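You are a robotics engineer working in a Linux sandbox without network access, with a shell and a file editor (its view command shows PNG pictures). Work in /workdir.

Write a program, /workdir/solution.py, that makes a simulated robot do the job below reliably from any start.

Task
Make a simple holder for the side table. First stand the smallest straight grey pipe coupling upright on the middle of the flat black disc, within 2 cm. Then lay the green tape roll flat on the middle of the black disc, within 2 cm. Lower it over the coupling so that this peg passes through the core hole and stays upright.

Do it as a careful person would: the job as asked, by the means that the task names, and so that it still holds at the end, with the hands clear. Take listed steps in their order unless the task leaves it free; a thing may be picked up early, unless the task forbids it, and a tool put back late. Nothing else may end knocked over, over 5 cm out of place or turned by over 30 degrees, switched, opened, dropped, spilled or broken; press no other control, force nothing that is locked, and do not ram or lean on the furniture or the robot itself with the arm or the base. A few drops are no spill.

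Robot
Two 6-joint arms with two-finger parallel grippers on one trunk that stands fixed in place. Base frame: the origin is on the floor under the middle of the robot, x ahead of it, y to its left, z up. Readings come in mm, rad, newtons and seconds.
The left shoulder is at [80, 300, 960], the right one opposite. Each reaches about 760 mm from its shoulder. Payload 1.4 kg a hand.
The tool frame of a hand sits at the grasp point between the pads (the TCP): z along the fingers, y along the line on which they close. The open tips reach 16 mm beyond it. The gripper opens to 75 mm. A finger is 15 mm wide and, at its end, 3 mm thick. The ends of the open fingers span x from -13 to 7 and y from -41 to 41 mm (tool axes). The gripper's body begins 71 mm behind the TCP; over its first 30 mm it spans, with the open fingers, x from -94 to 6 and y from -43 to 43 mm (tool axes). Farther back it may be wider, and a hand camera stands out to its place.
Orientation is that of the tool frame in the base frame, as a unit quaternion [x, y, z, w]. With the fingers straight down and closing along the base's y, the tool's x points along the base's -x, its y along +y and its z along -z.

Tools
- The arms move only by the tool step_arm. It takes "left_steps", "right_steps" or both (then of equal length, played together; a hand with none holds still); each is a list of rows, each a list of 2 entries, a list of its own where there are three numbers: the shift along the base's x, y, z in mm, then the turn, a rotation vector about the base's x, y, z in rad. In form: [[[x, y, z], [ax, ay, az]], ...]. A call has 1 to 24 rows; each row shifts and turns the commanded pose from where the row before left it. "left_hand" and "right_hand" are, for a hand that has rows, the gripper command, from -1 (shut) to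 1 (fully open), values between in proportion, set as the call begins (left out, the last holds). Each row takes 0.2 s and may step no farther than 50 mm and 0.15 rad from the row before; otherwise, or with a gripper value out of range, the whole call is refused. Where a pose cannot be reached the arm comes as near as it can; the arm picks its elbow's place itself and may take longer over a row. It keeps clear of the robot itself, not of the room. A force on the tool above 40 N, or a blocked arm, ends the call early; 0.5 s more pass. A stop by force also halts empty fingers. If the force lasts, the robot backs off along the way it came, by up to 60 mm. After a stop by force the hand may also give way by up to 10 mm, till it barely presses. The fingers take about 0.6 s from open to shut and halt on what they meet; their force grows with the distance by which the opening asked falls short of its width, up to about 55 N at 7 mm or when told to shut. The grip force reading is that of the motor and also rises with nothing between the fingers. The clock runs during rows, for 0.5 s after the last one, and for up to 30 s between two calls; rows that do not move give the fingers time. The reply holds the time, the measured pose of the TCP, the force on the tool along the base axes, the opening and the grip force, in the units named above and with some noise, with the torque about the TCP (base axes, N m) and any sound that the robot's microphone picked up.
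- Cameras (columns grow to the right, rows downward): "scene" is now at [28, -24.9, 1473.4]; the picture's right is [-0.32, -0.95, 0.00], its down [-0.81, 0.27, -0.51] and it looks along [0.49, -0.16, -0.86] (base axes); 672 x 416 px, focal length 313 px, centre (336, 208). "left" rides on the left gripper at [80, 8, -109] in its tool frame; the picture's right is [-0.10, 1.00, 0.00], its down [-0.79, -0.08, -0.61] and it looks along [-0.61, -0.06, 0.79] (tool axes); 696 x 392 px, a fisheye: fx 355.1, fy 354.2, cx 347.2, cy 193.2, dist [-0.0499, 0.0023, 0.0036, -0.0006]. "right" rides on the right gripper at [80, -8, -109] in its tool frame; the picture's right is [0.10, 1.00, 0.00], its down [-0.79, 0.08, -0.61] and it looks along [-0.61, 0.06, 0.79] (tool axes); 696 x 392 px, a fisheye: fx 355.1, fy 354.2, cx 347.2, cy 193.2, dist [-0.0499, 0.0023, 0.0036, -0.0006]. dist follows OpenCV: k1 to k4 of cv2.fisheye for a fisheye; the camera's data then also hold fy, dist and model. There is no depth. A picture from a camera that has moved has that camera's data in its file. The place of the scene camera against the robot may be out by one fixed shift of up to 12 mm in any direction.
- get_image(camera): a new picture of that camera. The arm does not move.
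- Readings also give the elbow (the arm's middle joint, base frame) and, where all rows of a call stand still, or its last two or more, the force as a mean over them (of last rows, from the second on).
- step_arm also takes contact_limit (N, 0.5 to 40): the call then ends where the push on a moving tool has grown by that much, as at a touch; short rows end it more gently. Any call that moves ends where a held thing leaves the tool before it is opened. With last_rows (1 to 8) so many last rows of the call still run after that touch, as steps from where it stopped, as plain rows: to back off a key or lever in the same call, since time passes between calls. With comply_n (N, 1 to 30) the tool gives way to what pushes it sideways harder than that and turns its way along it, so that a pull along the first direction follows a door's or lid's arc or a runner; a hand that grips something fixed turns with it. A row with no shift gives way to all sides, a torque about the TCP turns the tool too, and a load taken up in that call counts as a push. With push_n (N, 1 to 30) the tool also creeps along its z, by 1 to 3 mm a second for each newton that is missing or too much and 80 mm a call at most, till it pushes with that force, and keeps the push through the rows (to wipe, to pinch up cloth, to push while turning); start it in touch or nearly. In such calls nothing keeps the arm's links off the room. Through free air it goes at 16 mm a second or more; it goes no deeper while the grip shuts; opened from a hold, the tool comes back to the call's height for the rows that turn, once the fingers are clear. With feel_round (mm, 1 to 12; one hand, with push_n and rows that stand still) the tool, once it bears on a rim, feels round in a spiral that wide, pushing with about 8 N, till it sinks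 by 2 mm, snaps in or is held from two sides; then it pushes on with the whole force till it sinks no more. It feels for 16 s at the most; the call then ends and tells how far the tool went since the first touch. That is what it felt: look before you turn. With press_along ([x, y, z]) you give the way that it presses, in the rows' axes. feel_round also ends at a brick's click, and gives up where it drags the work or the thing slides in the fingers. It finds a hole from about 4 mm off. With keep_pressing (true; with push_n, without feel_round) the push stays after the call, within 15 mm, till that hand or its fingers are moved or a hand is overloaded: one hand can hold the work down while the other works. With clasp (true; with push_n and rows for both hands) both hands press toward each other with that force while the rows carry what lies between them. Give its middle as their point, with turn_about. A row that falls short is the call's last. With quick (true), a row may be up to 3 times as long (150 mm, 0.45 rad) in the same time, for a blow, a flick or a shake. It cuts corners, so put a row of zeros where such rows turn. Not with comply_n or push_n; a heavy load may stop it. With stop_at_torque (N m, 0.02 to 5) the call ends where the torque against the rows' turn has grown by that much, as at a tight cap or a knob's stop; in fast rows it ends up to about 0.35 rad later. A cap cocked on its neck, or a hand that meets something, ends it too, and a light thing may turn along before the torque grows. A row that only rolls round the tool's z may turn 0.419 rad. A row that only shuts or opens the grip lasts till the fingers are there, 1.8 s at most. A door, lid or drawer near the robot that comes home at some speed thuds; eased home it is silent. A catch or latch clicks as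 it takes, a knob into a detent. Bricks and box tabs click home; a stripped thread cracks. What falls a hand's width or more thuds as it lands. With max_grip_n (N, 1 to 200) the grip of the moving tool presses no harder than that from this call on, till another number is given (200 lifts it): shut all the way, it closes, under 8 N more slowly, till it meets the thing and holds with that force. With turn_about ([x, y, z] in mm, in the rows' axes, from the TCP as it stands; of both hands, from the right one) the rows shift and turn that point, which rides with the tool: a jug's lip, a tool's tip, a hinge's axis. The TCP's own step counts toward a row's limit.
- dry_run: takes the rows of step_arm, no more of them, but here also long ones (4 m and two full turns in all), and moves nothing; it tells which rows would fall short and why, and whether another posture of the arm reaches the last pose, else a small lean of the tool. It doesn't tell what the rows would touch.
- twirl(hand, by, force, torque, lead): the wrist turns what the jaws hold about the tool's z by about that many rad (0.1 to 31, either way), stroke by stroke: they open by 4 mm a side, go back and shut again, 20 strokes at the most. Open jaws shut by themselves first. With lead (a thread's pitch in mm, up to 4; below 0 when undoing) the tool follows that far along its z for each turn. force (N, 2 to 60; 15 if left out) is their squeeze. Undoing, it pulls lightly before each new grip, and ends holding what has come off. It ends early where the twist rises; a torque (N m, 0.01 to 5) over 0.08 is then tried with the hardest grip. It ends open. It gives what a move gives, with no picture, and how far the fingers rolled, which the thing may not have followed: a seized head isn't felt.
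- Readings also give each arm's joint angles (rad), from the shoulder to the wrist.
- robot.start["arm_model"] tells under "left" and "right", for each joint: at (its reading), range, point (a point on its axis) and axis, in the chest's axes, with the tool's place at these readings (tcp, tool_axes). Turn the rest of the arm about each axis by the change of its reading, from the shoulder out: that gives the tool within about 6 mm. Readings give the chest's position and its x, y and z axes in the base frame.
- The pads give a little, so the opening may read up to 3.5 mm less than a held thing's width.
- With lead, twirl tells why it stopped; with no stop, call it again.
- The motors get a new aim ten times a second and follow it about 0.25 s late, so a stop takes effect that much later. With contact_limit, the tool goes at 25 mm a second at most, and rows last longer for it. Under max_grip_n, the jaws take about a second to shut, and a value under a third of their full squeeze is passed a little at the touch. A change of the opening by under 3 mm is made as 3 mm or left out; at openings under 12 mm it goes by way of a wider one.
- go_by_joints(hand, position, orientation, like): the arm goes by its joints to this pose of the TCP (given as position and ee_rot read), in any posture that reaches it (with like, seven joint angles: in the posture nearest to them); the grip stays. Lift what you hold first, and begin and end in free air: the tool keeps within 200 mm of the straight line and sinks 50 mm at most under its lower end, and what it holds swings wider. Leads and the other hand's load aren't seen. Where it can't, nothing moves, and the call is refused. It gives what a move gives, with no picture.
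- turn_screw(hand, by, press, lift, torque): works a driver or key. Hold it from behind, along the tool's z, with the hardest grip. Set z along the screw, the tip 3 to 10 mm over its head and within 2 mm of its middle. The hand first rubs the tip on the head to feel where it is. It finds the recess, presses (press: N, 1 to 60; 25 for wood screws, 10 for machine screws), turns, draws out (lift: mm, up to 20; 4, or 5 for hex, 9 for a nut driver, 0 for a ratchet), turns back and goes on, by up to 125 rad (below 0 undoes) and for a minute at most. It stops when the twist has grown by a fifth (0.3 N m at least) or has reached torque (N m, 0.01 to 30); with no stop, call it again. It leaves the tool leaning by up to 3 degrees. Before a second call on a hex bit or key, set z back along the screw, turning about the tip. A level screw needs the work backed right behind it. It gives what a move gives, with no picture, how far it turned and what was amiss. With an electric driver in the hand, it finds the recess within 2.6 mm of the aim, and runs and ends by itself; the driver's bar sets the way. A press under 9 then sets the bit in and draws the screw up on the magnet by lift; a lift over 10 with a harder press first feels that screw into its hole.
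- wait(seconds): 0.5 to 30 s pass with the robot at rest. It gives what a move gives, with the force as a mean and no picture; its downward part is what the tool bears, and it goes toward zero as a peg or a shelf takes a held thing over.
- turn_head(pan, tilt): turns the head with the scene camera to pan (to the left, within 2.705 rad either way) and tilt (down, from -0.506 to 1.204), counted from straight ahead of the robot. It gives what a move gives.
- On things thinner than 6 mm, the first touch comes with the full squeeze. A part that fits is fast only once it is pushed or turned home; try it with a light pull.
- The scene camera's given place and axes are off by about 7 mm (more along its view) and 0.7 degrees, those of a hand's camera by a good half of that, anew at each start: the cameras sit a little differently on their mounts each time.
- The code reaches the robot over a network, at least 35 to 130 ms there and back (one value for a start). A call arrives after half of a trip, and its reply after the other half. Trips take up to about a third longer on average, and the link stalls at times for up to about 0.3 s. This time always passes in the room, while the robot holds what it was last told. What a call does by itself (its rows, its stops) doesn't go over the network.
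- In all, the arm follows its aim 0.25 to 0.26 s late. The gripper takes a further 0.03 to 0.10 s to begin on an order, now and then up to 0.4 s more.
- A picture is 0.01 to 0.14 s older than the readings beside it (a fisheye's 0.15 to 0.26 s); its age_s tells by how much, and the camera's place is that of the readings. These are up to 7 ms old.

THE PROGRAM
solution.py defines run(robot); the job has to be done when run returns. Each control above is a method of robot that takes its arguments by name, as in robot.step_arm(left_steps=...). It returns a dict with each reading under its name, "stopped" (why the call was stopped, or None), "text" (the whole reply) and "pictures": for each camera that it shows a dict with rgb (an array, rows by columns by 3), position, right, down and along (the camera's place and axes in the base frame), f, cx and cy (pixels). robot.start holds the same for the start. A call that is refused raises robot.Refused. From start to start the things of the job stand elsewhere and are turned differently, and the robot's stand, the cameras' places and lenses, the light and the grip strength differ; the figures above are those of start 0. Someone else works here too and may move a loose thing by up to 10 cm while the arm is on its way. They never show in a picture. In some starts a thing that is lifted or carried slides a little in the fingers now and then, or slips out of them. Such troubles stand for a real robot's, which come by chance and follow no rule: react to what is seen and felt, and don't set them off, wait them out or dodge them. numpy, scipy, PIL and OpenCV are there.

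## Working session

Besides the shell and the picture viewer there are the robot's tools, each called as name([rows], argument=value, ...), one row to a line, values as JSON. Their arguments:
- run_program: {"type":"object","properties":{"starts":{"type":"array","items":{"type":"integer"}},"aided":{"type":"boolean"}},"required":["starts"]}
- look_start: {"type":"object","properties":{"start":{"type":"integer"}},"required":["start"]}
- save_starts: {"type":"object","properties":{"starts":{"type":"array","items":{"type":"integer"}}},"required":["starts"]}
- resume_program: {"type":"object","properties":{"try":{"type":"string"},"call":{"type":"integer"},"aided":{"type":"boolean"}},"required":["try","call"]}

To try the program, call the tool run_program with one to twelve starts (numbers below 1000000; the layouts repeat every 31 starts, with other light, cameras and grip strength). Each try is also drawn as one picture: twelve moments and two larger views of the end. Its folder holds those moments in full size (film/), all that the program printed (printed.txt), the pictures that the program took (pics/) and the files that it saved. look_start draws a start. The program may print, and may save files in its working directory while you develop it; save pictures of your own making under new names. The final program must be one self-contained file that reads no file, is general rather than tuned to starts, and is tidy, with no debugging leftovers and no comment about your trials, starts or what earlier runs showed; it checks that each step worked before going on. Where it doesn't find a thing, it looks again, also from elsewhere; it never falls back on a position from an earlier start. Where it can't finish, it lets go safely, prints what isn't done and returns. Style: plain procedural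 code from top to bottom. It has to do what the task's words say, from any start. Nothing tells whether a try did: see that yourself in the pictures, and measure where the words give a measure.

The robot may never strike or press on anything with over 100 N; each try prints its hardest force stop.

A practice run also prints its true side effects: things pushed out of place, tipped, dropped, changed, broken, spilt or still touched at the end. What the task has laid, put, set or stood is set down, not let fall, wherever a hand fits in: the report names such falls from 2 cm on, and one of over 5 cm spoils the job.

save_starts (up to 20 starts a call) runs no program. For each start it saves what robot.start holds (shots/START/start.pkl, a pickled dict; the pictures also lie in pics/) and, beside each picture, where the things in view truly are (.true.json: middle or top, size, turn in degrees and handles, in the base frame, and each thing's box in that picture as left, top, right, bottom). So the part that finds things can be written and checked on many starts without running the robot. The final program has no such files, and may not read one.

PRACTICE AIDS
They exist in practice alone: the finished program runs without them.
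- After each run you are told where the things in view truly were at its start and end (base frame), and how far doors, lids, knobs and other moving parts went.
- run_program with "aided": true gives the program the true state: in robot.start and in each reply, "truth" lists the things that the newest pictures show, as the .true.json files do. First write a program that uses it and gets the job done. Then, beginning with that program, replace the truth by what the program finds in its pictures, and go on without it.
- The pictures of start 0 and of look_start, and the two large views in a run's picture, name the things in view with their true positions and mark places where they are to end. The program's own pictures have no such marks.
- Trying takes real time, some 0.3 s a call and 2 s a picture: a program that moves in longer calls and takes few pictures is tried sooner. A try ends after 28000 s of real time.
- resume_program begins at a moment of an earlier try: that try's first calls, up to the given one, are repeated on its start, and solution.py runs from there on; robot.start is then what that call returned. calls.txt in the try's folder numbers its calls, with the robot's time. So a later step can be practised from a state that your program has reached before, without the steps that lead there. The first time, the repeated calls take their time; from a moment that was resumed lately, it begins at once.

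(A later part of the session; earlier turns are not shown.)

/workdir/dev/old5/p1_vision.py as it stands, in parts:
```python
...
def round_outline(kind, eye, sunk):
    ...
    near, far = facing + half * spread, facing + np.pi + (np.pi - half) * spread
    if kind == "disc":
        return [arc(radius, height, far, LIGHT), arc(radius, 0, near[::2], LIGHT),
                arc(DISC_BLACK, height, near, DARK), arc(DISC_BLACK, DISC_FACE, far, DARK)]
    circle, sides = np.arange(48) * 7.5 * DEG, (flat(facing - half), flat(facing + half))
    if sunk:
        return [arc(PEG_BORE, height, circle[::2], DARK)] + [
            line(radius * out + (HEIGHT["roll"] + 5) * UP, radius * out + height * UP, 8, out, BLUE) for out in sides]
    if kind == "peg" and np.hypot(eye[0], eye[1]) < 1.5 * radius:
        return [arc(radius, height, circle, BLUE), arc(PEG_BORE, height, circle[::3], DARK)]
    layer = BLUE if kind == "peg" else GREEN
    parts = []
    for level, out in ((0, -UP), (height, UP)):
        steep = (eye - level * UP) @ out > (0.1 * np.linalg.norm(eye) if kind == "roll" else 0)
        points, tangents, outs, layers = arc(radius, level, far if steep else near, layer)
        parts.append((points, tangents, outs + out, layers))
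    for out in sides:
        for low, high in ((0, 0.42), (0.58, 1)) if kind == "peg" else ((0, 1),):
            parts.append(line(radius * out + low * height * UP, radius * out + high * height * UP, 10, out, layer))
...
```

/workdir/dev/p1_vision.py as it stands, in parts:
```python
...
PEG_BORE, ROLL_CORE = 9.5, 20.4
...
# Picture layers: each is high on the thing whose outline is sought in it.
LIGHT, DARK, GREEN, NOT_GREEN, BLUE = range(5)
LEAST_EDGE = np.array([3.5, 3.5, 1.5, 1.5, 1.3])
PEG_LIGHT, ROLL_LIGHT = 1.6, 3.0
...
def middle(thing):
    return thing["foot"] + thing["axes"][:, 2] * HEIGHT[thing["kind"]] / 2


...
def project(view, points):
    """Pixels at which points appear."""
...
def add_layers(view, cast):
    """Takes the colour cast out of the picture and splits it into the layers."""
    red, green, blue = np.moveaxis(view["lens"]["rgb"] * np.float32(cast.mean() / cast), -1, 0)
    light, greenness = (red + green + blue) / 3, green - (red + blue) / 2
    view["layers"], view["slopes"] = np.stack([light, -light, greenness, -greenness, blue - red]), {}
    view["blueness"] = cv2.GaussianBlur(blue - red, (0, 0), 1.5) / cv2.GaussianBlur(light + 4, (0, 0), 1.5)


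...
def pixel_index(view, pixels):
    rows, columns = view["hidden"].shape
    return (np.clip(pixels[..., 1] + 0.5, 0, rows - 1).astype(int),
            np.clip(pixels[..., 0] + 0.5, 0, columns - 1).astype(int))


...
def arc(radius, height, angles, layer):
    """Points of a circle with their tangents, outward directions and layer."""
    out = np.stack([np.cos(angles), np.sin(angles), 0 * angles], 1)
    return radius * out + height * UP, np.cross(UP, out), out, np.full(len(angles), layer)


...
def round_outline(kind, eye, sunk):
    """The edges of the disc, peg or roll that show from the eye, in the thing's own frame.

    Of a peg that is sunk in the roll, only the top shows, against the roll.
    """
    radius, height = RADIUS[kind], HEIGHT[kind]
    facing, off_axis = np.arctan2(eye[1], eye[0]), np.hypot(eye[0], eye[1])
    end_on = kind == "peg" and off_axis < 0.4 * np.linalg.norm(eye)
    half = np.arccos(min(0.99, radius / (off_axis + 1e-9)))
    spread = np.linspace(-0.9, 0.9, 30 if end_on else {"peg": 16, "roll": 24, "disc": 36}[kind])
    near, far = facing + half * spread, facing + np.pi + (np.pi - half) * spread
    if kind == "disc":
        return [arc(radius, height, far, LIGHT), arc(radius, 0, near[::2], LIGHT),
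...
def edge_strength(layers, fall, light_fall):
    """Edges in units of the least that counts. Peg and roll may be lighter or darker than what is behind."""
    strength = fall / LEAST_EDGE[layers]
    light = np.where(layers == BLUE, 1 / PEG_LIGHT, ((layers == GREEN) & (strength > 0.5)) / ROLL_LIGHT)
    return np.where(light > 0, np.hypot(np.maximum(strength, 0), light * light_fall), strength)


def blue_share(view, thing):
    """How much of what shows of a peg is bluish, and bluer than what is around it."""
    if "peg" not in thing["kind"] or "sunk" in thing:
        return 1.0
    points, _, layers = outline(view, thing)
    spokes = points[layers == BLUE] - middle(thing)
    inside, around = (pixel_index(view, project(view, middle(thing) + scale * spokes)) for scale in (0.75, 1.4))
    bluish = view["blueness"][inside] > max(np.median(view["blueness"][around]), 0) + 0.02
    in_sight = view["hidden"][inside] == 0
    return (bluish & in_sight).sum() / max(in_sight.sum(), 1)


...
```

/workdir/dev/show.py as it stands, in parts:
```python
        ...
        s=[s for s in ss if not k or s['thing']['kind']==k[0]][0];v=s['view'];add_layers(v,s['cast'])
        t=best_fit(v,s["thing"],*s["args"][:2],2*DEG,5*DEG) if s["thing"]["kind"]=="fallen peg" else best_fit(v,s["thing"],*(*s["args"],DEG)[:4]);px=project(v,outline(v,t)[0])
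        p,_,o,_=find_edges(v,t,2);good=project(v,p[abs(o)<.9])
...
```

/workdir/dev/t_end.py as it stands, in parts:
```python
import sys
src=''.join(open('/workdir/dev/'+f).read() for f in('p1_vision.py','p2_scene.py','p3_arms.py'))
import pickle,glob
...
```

View /tmp/m.png

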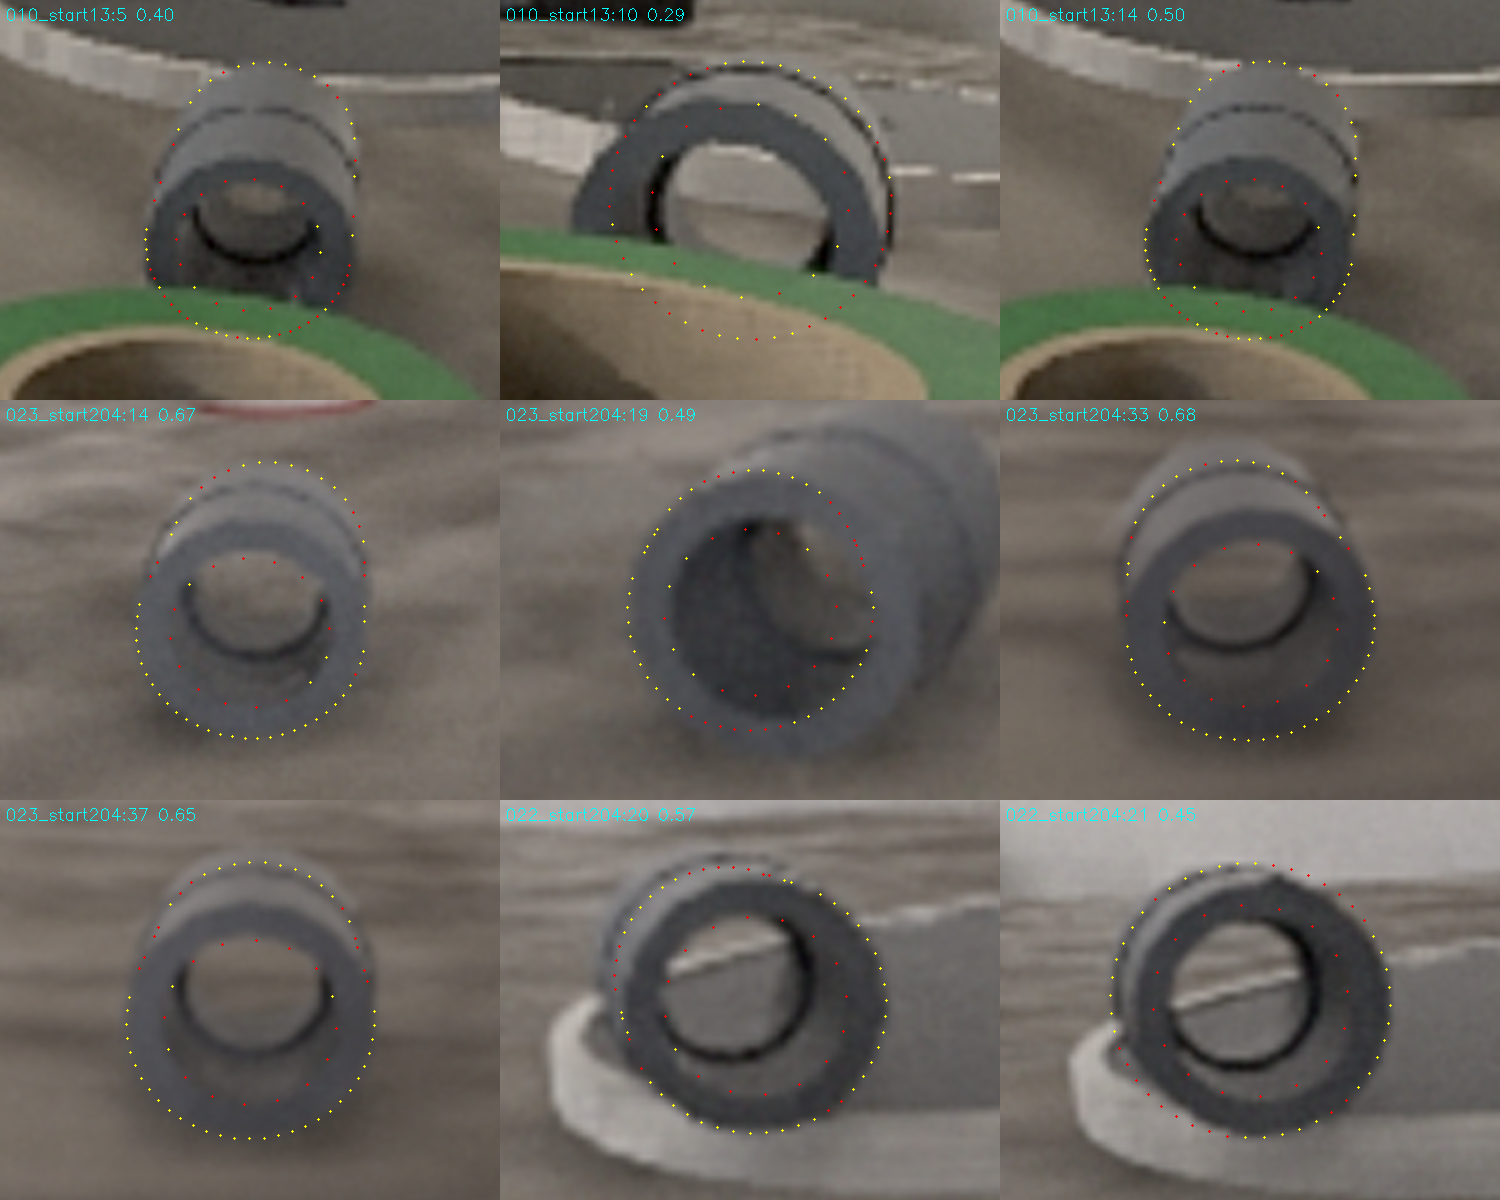

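```bash
cd /workdir/dev; cp old5/p1_vision.py p1_vision.py; python3 - <<'E'
s=open('p1_vision.py').read()
def rep(a,b):
    global s
    assert s.count(a)==1,a
    s=s.replace(a,b)
rep('''    if kind == "peg" and np.hypot(eye[0], eye[1]) < 1.5 * radius:
        return [arc(radius, height, circle, BLUE), arc(PEG_BORE, height, circle[::3], DARK)]
''','''    if kind == "peg" and np.hypot(eye[0], eye[1]) < 0.4 * eye[2]:
        return [arc(radius, height, circle, BLUE), arc(PEG_BORE, height, circle[::2], NOT_BLUE)]
''')
rep('''    Of a peg that is sunk in the roll, only the top shows, against the roll.
''','''    Of a peg that is sunk in the roll or seen nearly end on, little more than the top shows well.
''')
rep('LIGHT, DARK, GREEN, NOT_GREEN, BLUE = range(5)\nLEAST_EDGE = np.array([3.5, 3.5, 1.5, 1.5, 1.3])','LIGHT, DARK, GREEN, NOT_GREEN, BLUE, NOT_BLUE = range(6)\nLEAST_EDGE = np.array([3.5, 3.5, 1.5, 1.5, 1.3, 1.3])')
rep('np.stack([light, -light, greenness, -greenness, blue - red]), {}','np.stack([light, -light, greenness, -greenness, blue - red, red - blue]), {}')
rep('np.where(layers == BLUE, 1 / PEG_LIGHT','np.where(layers >= BLUE, 1 / PEG_LIGHT')
open('p1_vision.py','w').write(s)
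E
python3 t_end.py 1 1 v | awk '$6<0.72 || /022_/ || /:|share new/';  python3 t_end.py 5 2
```

```text
010_start13 5 ang 20 share 0.55 (0.39) hits 39 blue 0.92 [4.8 0.1 1. ] [7.6 2.1 0.6]
010_start13 9 ang 12 share 0.31 (0.57) hits 22 blue 0.77 [16.7 13.8  2.8] [11.   8.6  1.4]
010_start13 10 ang 7 share 0.26 (0.22) hits 19 blue 0.58 [29.  34.   1.6] [ 8.3 25.1 -3.2]
010_start13 14 ang 20 share 0.67 (0.49) hits 48 blue 0.98 [-0.8 -4.4  3.3] [-0.2 -4.8  4. ]
019_start25 31 ang 4 share 0.71 (0.72) hits 51 blue 1.00 [-1.2  3.6 -8. ] [-1.3  3.7 -8. ]
022_start204 20 ang 8 share 0.81 (0.66) hits 58 blue 1.00 [665.5  93.7 867.1] 
022_start204 21 ang 4 share 0.72 (0.47) hits 52 blue 0.98 [665.4  94.6 868.2] 
022_start204 27 ang 8 share 0.82 (0.65) hits 59 blue 1.00 [665.1  91.9 866.7] 
022_start204 28 ang 3 share 0.42 (0.53) hits 30 blue 1.00 [631.1  81.3 873.1] 
022_start204 29 ang 2 share 0.73 (0.45) hits 53 blue 0.96 [666.   96.3 870.2] 
022_start204 44 ang 15 share 0.93 (0.56) hits 67 blue 1.00 [592.2 155.4 868.2] 
022_start204 45 ang 11 share 0.92 (0.50) hits 66 blue 1.00 [591.3 152.5 867.7] 
022_start204 49 ang 14 share 0.89 (0.60) hits 64 blue 1.00 [591.3 156.6 869.2] 
022_start204 50 ang 8 share 0.88 (0.73) hits 63 blue 1.00 [590.8 153.1 868.7] 
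022_start204 51 ang 4 share 0.78 (0.62) hits 56 blue 1.00 [590.5 151.7 867.2] 
022_start204 52 ang 2 share 0.92 (0.86) hits 66 blue 1.00 [589.9 152.2 868.4] 
023_start204 19 ang 11 share 0.55 (0.49) hits 39 blue 0.92 [ 29.  -15.5   2. ] [-17.2   9.1  13.9]
023_start204 41 ang 27 share 0.55 (0.55) hits 48 blue 1.00 [4.4 2.5 0.3] [4.4 2.5 0.3]
023_start204 42 ang 22 share 0.66 (0.66) hits 58 blue 1.00 [ 1.5 -0.4  3.4] [ 1.5 -0.4  3.4]
023_start204 53 ang 7 share 0.56 (0.53) hits 40 blue 0.71 [-2.4 -2.9  6. ] [10.   4.5  4.7]
023_start204 54 ang 10 share 0.06 (0.62) hits 4 blue 0.19 [20.6  3.4  7.5] [-2.3 -1.1  5.2]
023_start204 55 ang 8 share 0.65 (0.76) hits 47 blue 0.79 [-2.7 -1.7  5.8] [-2.2 -1.4  6. ]
41 share new 0.74 old 0.61 below .5: 4 / 10 err>12: 5 / 5
16 share new 0.88 old 0.88 below .5: 0 / 0 err>12: 2 / 2
41 share new 0.75 old 0.61 below .5: 4 / 10 err>12: 5 / 5
16 share new 0.86 old 0.88 below .5: 0 / 0 err>12: 2 / 2
```

```bash
cd /workdir/dev; python3 - <<'E'
s=open('p1_vision.py').read()
def rep(a,b):
    global s
    assert s.count(a)==1,a
    s=s.replace(a,b)
rep('''    spokes = points[layers == BLUE] - middle(thing)
    inside, around = (pixel_index(view, project(view, middle(thing) + scale * spokes)) for scale in (0.75, 1.4))
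''','''    hub, inner = (points.mean(0), 0.85) if NOT_BLUE in layers else (middle(thing), 0.75)
    spokes = points[layers == BLUE] - hub
    inside, around = (pixel_index(view, project(view, hub + scale * spokes)) for scale in (inner, 1.4))
''')
open('p1_vision.py','w').write(s)
E
python3 t_end.py 1 1 v | awk '$6<0.72 || /:|share new/';  python3 t_end.py 4 1; sed -i 's/2\*DEG,5\*DEG/DEG,DEG/' show.py;  python3 show.py 023_start204:52 023_start204:53 023_start204:54 023_start204:41 023_start204:13:"fallen peg" 023_start204:18:"fallen peg"; grep -A3 "pic 1[38] " ../runs/023_start204/dev.txt | grep fallen | cut -c1-170 | head -20
```

```text
010_start13 5 ang 20 share 0.50 (0.39) hits 36 blue 0.83 [4.8 0.1 1. ] [7.6 2.1 0.6]
010_start13 9 ang 12 share 0.30 (0.57) hits 22 blue 0.75 [16.7 13.8  2.8] [11.   8.6  1.4]
010_start13 10 ang 7 share 0.27 (0.22) hits 19 blue 0.60 [31.  36.1  1.3] [ 8.3 25.1 -3.2]
010_start13 14 ang 20 share 0.55 (0.49) hits 40 blue 0.81 [-0.8 -4.4  3.3] [-0.2 -4.8  4. ]
019_start25 31 ang 4 share 0.71 (0.72) hits 51 blue 1.00 [-1.2  3.6 -8. ] [-1.3  3.7 -8. ]
022_start204 28 ang 4 share 0.36 (0.53) hits 26 blue 0.92 [634.5  81.2 871.8] 
023_start204 19 ang 11 share 0.60 (0.49) hits 43 blue 1.00 [ 29.  -15.5   2. ] [-17.2   9.1  13.9]
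023_start204 41 ang 27 share 0.55 (0.55) hits 48 blue 1.00 [4.4 2.5 0.3] [4.4 2.5 0.3]
023_start204 42 ang 22 share 0.66 (0.66) hits 58 blue 1.00 [ 1.5 -0.4  3.4] [ 1.5 -0.4  3.4]
023_start204 54 ang 10 share 0.20 (0.62) hits 14 blue 0.62 [20.6  3.4  7.5] [-2.3 -1.1  5.2]
41 share new 0.75 old 0.61 below .5: 5 / 10 err>12: 5 / 5
16 share new 0.88 old 0.88 below .5: 0 / 0 err>12: 2 / 2
41 share new 0.75 old 0.61 below .5: 5 / 10 err>12: 5 / 5
16 share new 0.89 old 0.88 below .5: 0 / 0 err>12: 2 / 2
  pic 13 fallen peg foot [625.3   9.6 862.5] moved [13.2 16.1  0.3] lean [-4.  -3.2] share 0.65 47 yaw 131 err [5.5 4.6 2.4] tilt 91
  pic 13 fallen peg foot [624.7   8.8 863.1] moved [12.5 15.2  0.9] lean [-4.  -3.2] share 0.64 46 yaw 132 err [4.9 3.8 3. ] tilt 91
PLAN left right fallen peg cost 15.9 tilt 54 [625.  10.] -> [550. 200.]
  pic 18 fallen peg foot [626.5  21.  857.7] moved [15.8 28.2 -4.5] lean [1.3 3. ] share 0.67 48 yaw 149 err [ 8.2 14.7 -2.3] tilt 91
PLAN left right fallen peg cost 14.7 tilt 54 [626.  21.] -> [548. 200.]
```

View /tmp/m.png

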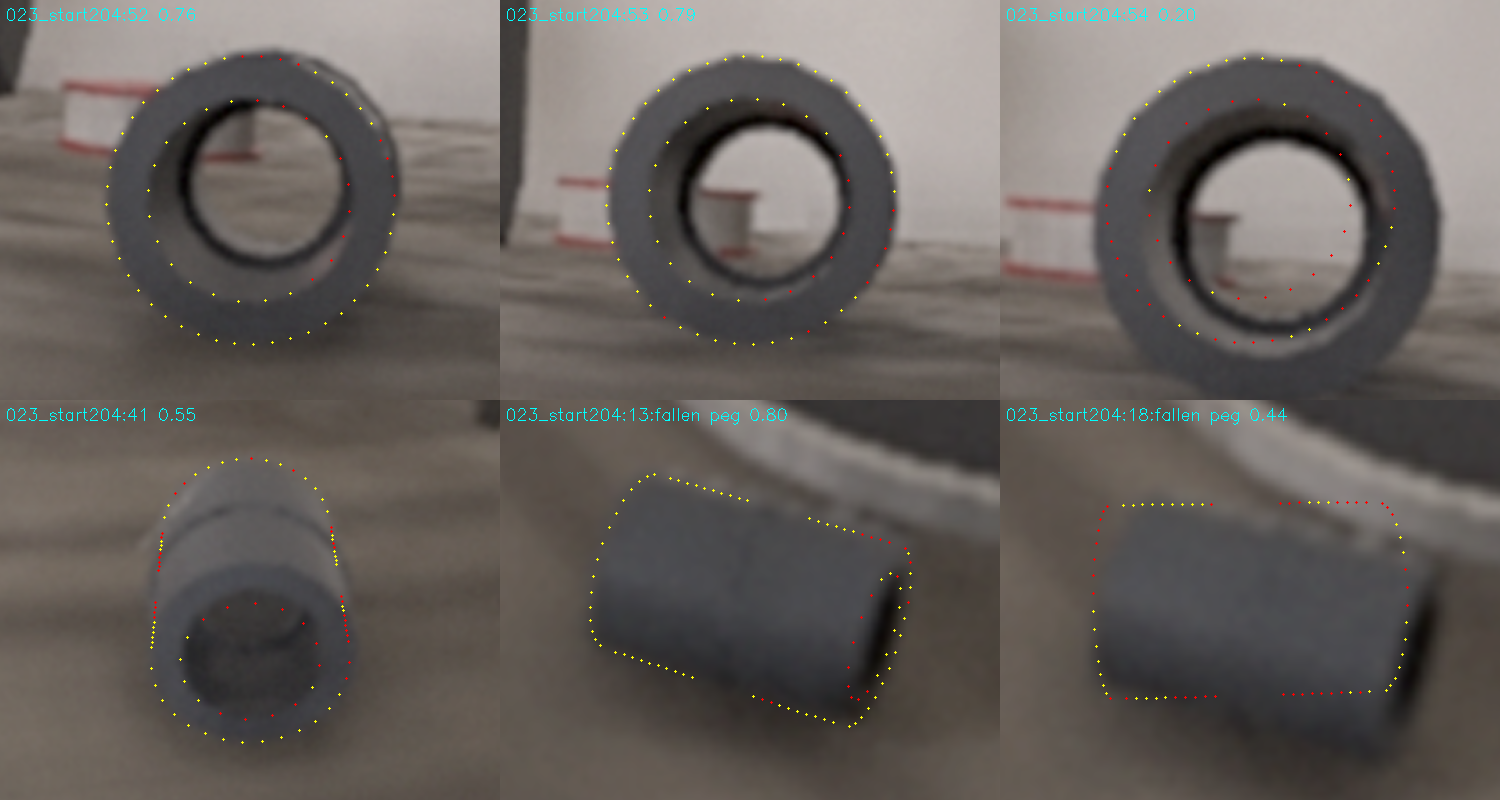

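```bash
cd /workdir/dev; ls; wc -l p*.py; cat build.sh; cat p1_vision.py
```

```text
D.npy
V.npy
base.py
build.sh
bundle.py
crop.py
devlog.py
fb.py
fing.py
inject.py
kin.py
mont.py
old1
old2
old3
old4
old5
p1_vision.py
p2_scene.py
p3_arms.py
p4_plan.py
p5_task.py
raw.py
replay.py
show.py
t_col.py
t_d19.py
t_edges.py
t_end.py
t_ends.py
t_far.py
t_fz.py
t_g.py
t_hold.py
t_lie.py
t_loose.py
t_orth.py
t_peg.py
t_rel.py
t_rise.py
t_scene.py
t_slide.py
t_slips.py
t_sunk.py
t_sunk2.py
t_wide.py
t_wide2.py
vis.py
  343 p1_vision.py
   95 p2_scene.py
  198 p3_arms.py
  207 p4_plan.py
  448 p5_task.py
 1291 total
#!/bin/sh
cd /workdir/dev
cat p1_vision.py p2_scene.py p3_arms.py p4_plan.py p5_task.py > /workdir/solution.py
[ "$1" = final ] || cat devlog.py >> /workdir/solution.py
python3 -c "exec(open('/workdir/solution.py').read())"; wc -l /workdir/solution.py
"""Stand the small pipe coupling (the peg) on the black disc, then lower the green roll over it.

The head camera gives a rough map of the table. All close work goes by the hand cameras: the
known outlines of the things are fitted to the pictures, which also tells how the hand really
leans and how a thing sits in the fingers. Lengths are in mm, angles in rad.
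"""
import cv2
import numpy as np
from scipy.ndimage import gaussian_filter1d, map_coordinates
from scipy.spatial.transform import Rotation

UP = np.array([0.0, 0.0, 1.0])
DEG = np.pi / 180

# The things.
RADIUS = {"peg": 13.6, "fallen peg": 24.0, "roll": 30.8, "disc": 78.8}
HEIGHT = {"peg": 39.2, "fallen peg": 28.0, "roll": 19.0, "disc": 8.2}
PEG_BORE, ROLL_CORE = 9.5, 20.4
DISC_BLACK, DISC_FACE = 74.6, 6.0
TABLE_GUESS = 860.0
TABLE_TINT = np.array([1.07, 1.0, 0.915])

# The hands, in the tool frame. A finger's corners count y from its inner face outward.
FINGER = np.array([[-48.5, 2.3, -31.0], [-18.4, 0.2, 1.2], [-5.3, 0.2, 16.2], [4.8, 0.3, 16.6],
                   [6.2, 2.5, 15.8], [6.2, 7.3, -11.8], [5.9, 24.2, -51.4], [6.0, 24.8, -62.0]])

# Picture layers: each is high on the thing whose outline is sought in it.
LIGHT, DARK, GREEN, NOT_GREEN, BLUE, NOT_BLUE = range(6)
LEAST_EDGE = np.array([3.5, 3.5, 1.5, 1.5, 1.3, 1.3])
PEG_LIGHT, ROLL_LIGHT = 1.6, 3.0

# How many pixels from an outline its edges are sought, pass by pass.
LONG_REACH, SHORT_REACH = (8, 6, 4, 3, 2, 2), (3, 3, 3, 2, 2, 2)


class Setback(Exception):
    """A step did not work out, so the table has to be looked over afresh."""


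# ---------------------------------------------------------------- geometry

def unit(vector):
    return vector / (np.linalg.norm(vector, axis=-1, keepdims=True) + 1e-12)


def rotation(vector):
    return Rotation.from_rotvec(vector).as_matrix()


def turn_onto(a, b):
    """The shortest rotation vector that takes direction a to direction b."""
    return unit(np.cross(a, b)) * np.arctan2(np.linalg.norm(np.cross(a, b)), a @ b)


def flat(heading):
    return np.array([np.cos(heading), np.sin(heading), 0.0])


def apart(a, b):
    """Horizontal distance."""
    return np.hypot(a[0] - b[0], a[1] - b[1])


def grid(*spans):
    """All points of a grid given as (from, to, step) for each axis."""
    ticks = [np.arange(low, high + 1e-6, step) for low, high, step in spans]
    return np.stack(np.meshgrid(*ticks, indexing="ij"), -1).reshape(-1, len(spans))


def new_thing(kind, foot, heading=0.0):
    """A thing is placed by the middle of its underside and its axes. A fallen peg lies along its x."""
    return {"kind": kind, "foot": np.array(foot, float), "axes": rotation(heading * UP)}


def middle(thing):
    return thing["foot"] + thing["axes"][:, 2] * HEIGHT[thing["kind"]] / 2


def moved(thing, turn=np.eye(3), pivot=np.zeros(3), shift=np.zeros(3)):
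    return dict(thing, foot=pivot + turn @ (thing["foot"] - pivot) + shift, axes=turn @ thing["axes"])


def as_peg(fallen, eye):
    """A fallen peg described as a peg, with the end that is nearer to the eye as its top."""
    way = np.sign((eye - fallen["foot"]) @ fallen["axes"][:, 0]) or 1
    axes = fallen["axes"] @ rotation([0, way * 90 * DEG, 0])
    return {"kind": "peg", "foot": middle(fallen) - axes[:, 2] * HEIGHT["peg"] / 2, "axes": axes}


# ---------------------------------------------------------------- cameras

def camera_axes(picture):
    axes = np.array([picture["right"], picture["down"], picture["along"]], float).T
    return Rotation.from_matrix(axes).as_matrix()


def project(view, points):
    """Pixels at which points appear."""
    lens = view["lens"]
    x, y, z = np.moveaxis((points - view["place"]) @ view["axes"], -1, 0)
    if "dist" in lens:
        off = np.hypot(x, y) + 1e-9
        angle = np.arctan2(off, z)
        scale = angle * np.polyval([*lens["dist"][::-1], 1], np.minimum(angle, 1.5) ** 2) / off
    else:
        scale = 1 / np.maximum(z, 1e-3)
    return np.stack([lens["f"] * scale * x + lens["cx"],
                     lens.get("fy", lens["f"]) * scale * y + lens["cy"]], -1)


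def new_view(picture, place, axes):
    hidden = np.ones(picture["rgb"].shape[:2], np.uint8)
    hidden[4:-4, 4:-4] = 0
    return {"lens": picture, "place": np.array(place, float), "axes": axes, "hidden": hidden}


def colours_at(view, points):
    pixels = project(view, points)
    return np.stack([map_coordinates(plane, [pixels[..., 1], pixels[..., 0]], np.float32, order=1)
                     for plane in np.moveaxis(view["lens"]["rgb"], -1, 0)], -1)


def add_layers(view, cast):
    """Takes the colour cast out of the picture and splits it into the layers."""
    red, green, blue = np.moveaxis(view["lens"]["rgb"] * np.float32(cast.mean() / cast), -1, 0)
    light, greenness = (red + green + blue) / 3, green - (red + blue) / 2
    view["layers"], view["slopes"] = np.stack([light, -light, greenness, -greenness, blue - red, red - blue]), {}
    view["blueness"] = cv2.GaussianBlur(blue - red, (0, 0), 1.5) / cv2.GaussianBlur(light + 4, (0, 0), 1.5)


def hide(view, points):
    """Marks what lies behind a convex body as out of sight."""
    hull = cv2.convexHull(np.clip(project(view, points), -3000, 3000).astype(np.int32))
    cv2.fillConvexPoly(view["hidden"], hull, 1)
    cv2.polylines(view["hidden"], [hull], True, 1, 5)


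def pixel_index(view, pixels):
    rows, columns = view["hidden"].shape
    return (np.clip(pixels[..., 1] + 0.5, 0, rows - 1).astype(int),
            np.clip(pixels[..., 0] + 0.5, 0, columns - 1).astype(int))


# ---------------------------------------------------------------- outlines

def arc(radius, height, angles, layer):
    """Points of a circle with their tangents, outward directions and layer."""
    out = np.stack([np.cos(angles), np.sin(angles), 0 * angles], 1)
    return radius * out + height * UP, np.cross(UP, out), out, np.full(len(angles), layer)


def line(start, end, count, out, layer):
    points = start + np.outer((np.arange(count) + 0.5) / count * 0.86 + 0.07, end - start)
    return points, np.tile(unit(end - start), (count, 1)), np.tile(out, (count, 1)), np.full(count, layer)


def hull(thing):
    circle = arc(RADIUS[thing["kind"]], 0, np.arange(24) * 15 * DEG, 0)[0]
    return thing["foot"] + np.vstack([circle, circle + HEIGHT[thing["kind"]] * UP]) @ thing["axes"].T


def finger_corners(side, opening):
    return (FINGER + [0, opening / 2, 0]) * [1, side, 1]


def finger_outline(opening):
    parts = []
    for side in (1, -1):
        corners = finger_corners(side, opening)
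        outs = [[0, -side, 0]] * 3 + [[1, 0, 1]] + [[0, side, 0]] * 3
        parts += [line(a, b, count, out, DARK)
                  for a, b, count, out in zip(corners, corners[1:], (8, 8, 4, 2, 10, 10, 3), outs)]
    return parts


def round_outline(kind, eye, sunk):
    """The edges of the disc, peg or roll that show from the eye, in the thing's own frame.

    Of a peg that is sunk in the roll or seen nearly end on, little more than the top shows well.
    """
    radius, height = RADIUS[kind], HEIGHT[kind]
    facing = np.arctan2(eye[1], eye[0])
    half = np.arccos(min(0.99, radius / (np.hypot(eye[0], eye[1]) + 1e-9)))
    spread = np.linspace(-0.9, 0.9, {"peg": 16, "roll": 24, "disc": 36}[kind])
    near, far = facing + half * spread, facing + np.pi + (np.pi - half) * spread
    if kind == "disc":
        return [arc(radius, height, far, LIGHT), arc(radius, 0, near[::2], LIGHT),
                arc(DISC_BLACK, height, near, DARK), arc(DISC_BLACK, DISC_FACE, far, DARK)]
    circle, sides = np.arange(48) * 7.5 * DEG, (flat(facing - half), flat(facing + half))
    if sunk:
        return [arc(PEG_BORE, height, circle[::2], DARK)] + [
            line(radius * out + (HEIGHT["roll"] + 5) * UP, radius * out + height * UP, 8, out, BLUE) for out in sides]
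    if kind == "peg" and np.hypot(eye[0], eye[1]) < 0.4 * eye[2]:
        return [arc(radius, height, circle, BLUE), arc(PEG_BORE, height, circle[::2], NOT_BLUE)]
    layer = BLUE if kind == "peg" else GREEN
    parts = []
    for level, out in ((0, -UP), (height, UP)):
        steep = (eye - level * UP) @ out > (0.1 * np.linalg.norm(eye) if kind == "roll" else 0)
        points, tangents, outs, layers = arc(radius, level, far if steep else near, layer)
        parts.append((points, tangents, outs + out, layers))
    for out in sides:
        for low, high in ((0, 0.42), (0.58, 1)) if kind == "peg" else ((0, 1),):
            parts.append(line(radius * out + low * height * UP, radius * out + high * height * UP, 10, out, layer))
    if eye[2] - height > 0.2 * np.linalg.norm(eye):
        hole, layer = (PEG_BORE, DARK) if kind == "peg" else (ROLL_CORE, NOT_GREEN)
        parts.append(arc(hole, height, circle[::3], layer))
    return parts


def outline(view, thing):
    """A thing's outline: points, their outward normals in the picture, and layers."""
    if thing["kind"] == "fallen peg":
        thing = as_peg(thing, view["place"])
    foot, axes = thing["foot"], thing["axes"]
    if thing["kind"] == "fingers":
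        parts = finger_outline(thing["opening"])
    else:
        parts = round_outline(thing["kind"], (view["place"] - foot) @ axes, thing.get("sunk"))
    points, tangents, outs, layers = (np.concatenate(column) for column in zip(*parts))
    points = foot + points @ axes.T
    pixels = project(view, points)
    normals = unit(project(view, points + 0.01 * tangents @ axes.T) - pixels)[:, ::-1] * [1, -1]
    outward = project(view, points + 0.01 * outs @ axes.T) - pixels
    return points, normals * np.sign((normals * outward).sum(1, keepdims=True)), layers


def edge_strength(layers, fall, light_fall):
    """Edges in units of the least that counts. Peg and roll may be lighter or darker than what is behind."""
    strength = fall / LEAST_EDGE[layers]
    light = np.where(layers >= BLUE, 1 / PEG_LIGHT, ((layers == GREEN) & (strength > 0.5)) / ROLL_LIGHT)
    return np.where(light > 0, np.hypot(np.maximum(strength, 0), light * light_fall), strength)


def blue_share(view, thing):
    """How much of what shows of a peg is bluish, and bluer than what is around it."""
    if "peg" not in thing["kind"] or "sunk" in thing:
        return 1.0
    points, _, layers = outline(view, thing)
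    hub, inner = (points.mean(0), 0.85) if NOT_BLUE in layers else (middle(thing), 0.75)
    spokes = points[layers == BLUE] - hub
    inside, around = (pixel_index(view, project(view, hub + scale * spokes)) for scale in (inner, 1.4))
    bluish = view["blueness"][inside] > max(np.median(view["blueness"][around]), 0) + 0.02
    in_sight = view["hidden"][inside] == 0
    return (bluish & in_sight).sum() / max(in_sight.sum(), 1)


def ranked(view, thing, shifts, blur):
    """The given shifts of a thing, first those at which its outline lies best on edges."""
    points, normals, layers = (column[::2] for column in outline(view, thing))
    if blur not in view["slopes"]:
        smooth = np.stack([cv2.GaussianBlur(layer, (0, 0), blur) for layer in view["layers"]])
        view["slopes"][blur] = np.gradient(smooth * blur, axis=(1, 2))
    down, across = view["slopes"][blur]
    scores = []
    for some in np.array_split(shifts, len(shifts) // 3000 + 1):
        rows, columns = pixel_index(view, project(view, points + some[:, None]))
        falls = [-across[layer, rows, columns] * normals[:, 0] - down[layer, rows, columns] * normals[:, 1]
                 for layer in (layers, LIGHT)]
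        scores.append((np.tanh(edge_strength(layers, *falls) / 4) * (1 - view["hidden"][rows, columns])).mean(1))
    return shifts[np.argsort(-np.concatenate(scores))]


def find_edges(view, thing, reach):
    """Looks for edges within reach of the outline.

    Gives the points where one was found, how their pixels go along the normal as they move,
    how far off the edges are, and how many points were in sight.
    """
    points, normals, layers = outline(view, thing)
    pixels = project(view, points)
    in_sight = view["hidden"][pixel_index(view, pixels)] == 0
    steps = np.arange(-reach - 3, reach + 3.01, 0.25)
    beside = normals[:, ::-1] * [1, -1]
    spots = (pixels[:, None, None] + steps[None, :, None, None] * normals[:, None, None]
             + np.array([-1, 0, 1])[None, None, :, None] * beside[:, None, None])
    falls = []
    for layer in (layers[:, None, None], LIGHT):
        index = [np.broadcast_to(layer, spots.shape[:3]), spots[..., 1], spots[..., 0]]
        profile = map_coordinates(view["layers"], index, order=1, mode="nearest").mean(2)
        falls.append(-4 * gaussian_filter1d(profile, 3.0, axis=1, order=1)[:, 11:-11])
    fall = edge_strength(layers[:, None], *falls)
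    peak = np.clip(fall.argmax(1), 1, fall.shape[1] - 2)
    before, top, after = (fall[np.arange(len(peak)), peak + k] for k in (-1, 0, 1))
    offsets = steps[11 + peak] + 0.125 * (before - after) / np.minimum(before - 2 * top + after, -1e-6)
    found = in_sight & (top > 1) & (top >= before) & (top >= after)
    slopes = np.stack([((project(view, points + 0.01 * axis) - pixels) * normals).sum(1) * 100
                       for axis in np.eye(3)], 1)
    return points[found], slopes[found], offsets[found], in_sight.sum()


def fit(view, thing, pivot, tilt, height, sideways=30.0, yaw=0.5, reaches=LONG_REACH):
    """Shifts a thing, and turns it about the pivot, until its outline lies on the picture's edges.

    tilt, height, sideways and yaw say how far off its given place may be. It comes back
    with "hits", the number of outline points that lie on an edge, and "share", their share.
    """
    prior = 1 / np.array([tilt, tilt, yaw, sideways, sideways, height]) ** 2
    total = np.zeros(6)
    for reach in reaches:
        points, slopes, offsets, _ = find_edges(view, thing, reach)
        slopes, change = np.hstack([np.cross(points - pivot, slopes), slopes]), np.zeros(6)
        for scale in (reach, reach / 2, reach / 4, reach / 5):
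            weighted = slopes.T / (1 + ((offsets - slopes @ change) / scale) ** 2)
            change = np.linalg.solve(weighted @ slopes + np.diag(prior), weighted @ offsets - prior * total)
        total += change
        thing = moved(thing, rotation(change[:3]), pivot, change[3:])
    _, _, offsets, in_sight = find_edges(view, thing, 2)
    hits = (abs(offsets) < 0.9).sum() * blue_share(view, thing)
    return dict(thing, hits=hits, share=hits / max(in_sight, 1))


def best_fit(view, thing, spread, rise, tilt, yaw):
    """Fits a thing from its given place and the likeliest others within spread (sideways) and rise.

    An outline that is free to tilt may snap to a neighbour's edge, so it is fitted with a short reach too.
    """
    sight = middle(thing) - view["place"]
    pitch, across = np.linalg.norm(sight) / 100, unit(np.cross(sight, UP))
    frame = np.array([across, unit(np.cross(across, sight)), unit(sight)])
    upward, onward = abs(frame[1:]) @ [spread, spread, rise]
    shifts = grid((-spread, spread, pitch), (-upward, upward, pitch), (-onward, onward, 3 * pitch)) @ frame
    shifts = shifts[(np.hypot(*shifts[:, :2].T) <= spread) & (abs(shifts[:, 2]) <= rise + 1.5 * pitch)]
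    shifts[:, 2] = np.clip(shifts[:, 2], -rise, rise)
    shifts, guesses = ranked(view, thing, shifts, blur=2.5), [thing]
    while len(shifts) and len(guesses) < 5:
        guesses.append(moved(thing, shift=shifts[0]))
        shifts = shifts[np.linalg.norm((shifts - shifts[0]) @ frame.T * [1, 1, 0.4], axis=1) > 2 * pitch]
    for _ in range(2):
        guesses = [fit(view, guess, middle(guess), tilt, max(rise, 0.5), yaw=yaw, reaches=reaches)
                   for guess in guesses for reaches in [LONG_REACH] + [SHORT_REACH] * (tilt > 5 * DEG)]
        for guess in guesses:
            if apart(guess["foot"], thing["foot"]) > spread + 15 or abs((guess["foot"] - thing["foot"])[2]) > rise + 8:
                guess.update(hits=0, share=0)
        guesses = sorted(guesses, key=lambda guess: -guess["hits"])[:2]
    return guesses[0]


def seek(view, thing, spread, rise, tilt=1 * DEG, yaw=1 * DEG, least=0.5):
    """Gives the thing where the view shows it, or None."""
    thing = best_fit(view, thing, spread, rise, tilt, yaw)
    return thing if thing["share"] > least and thing["hits"] >= 16 else None
```

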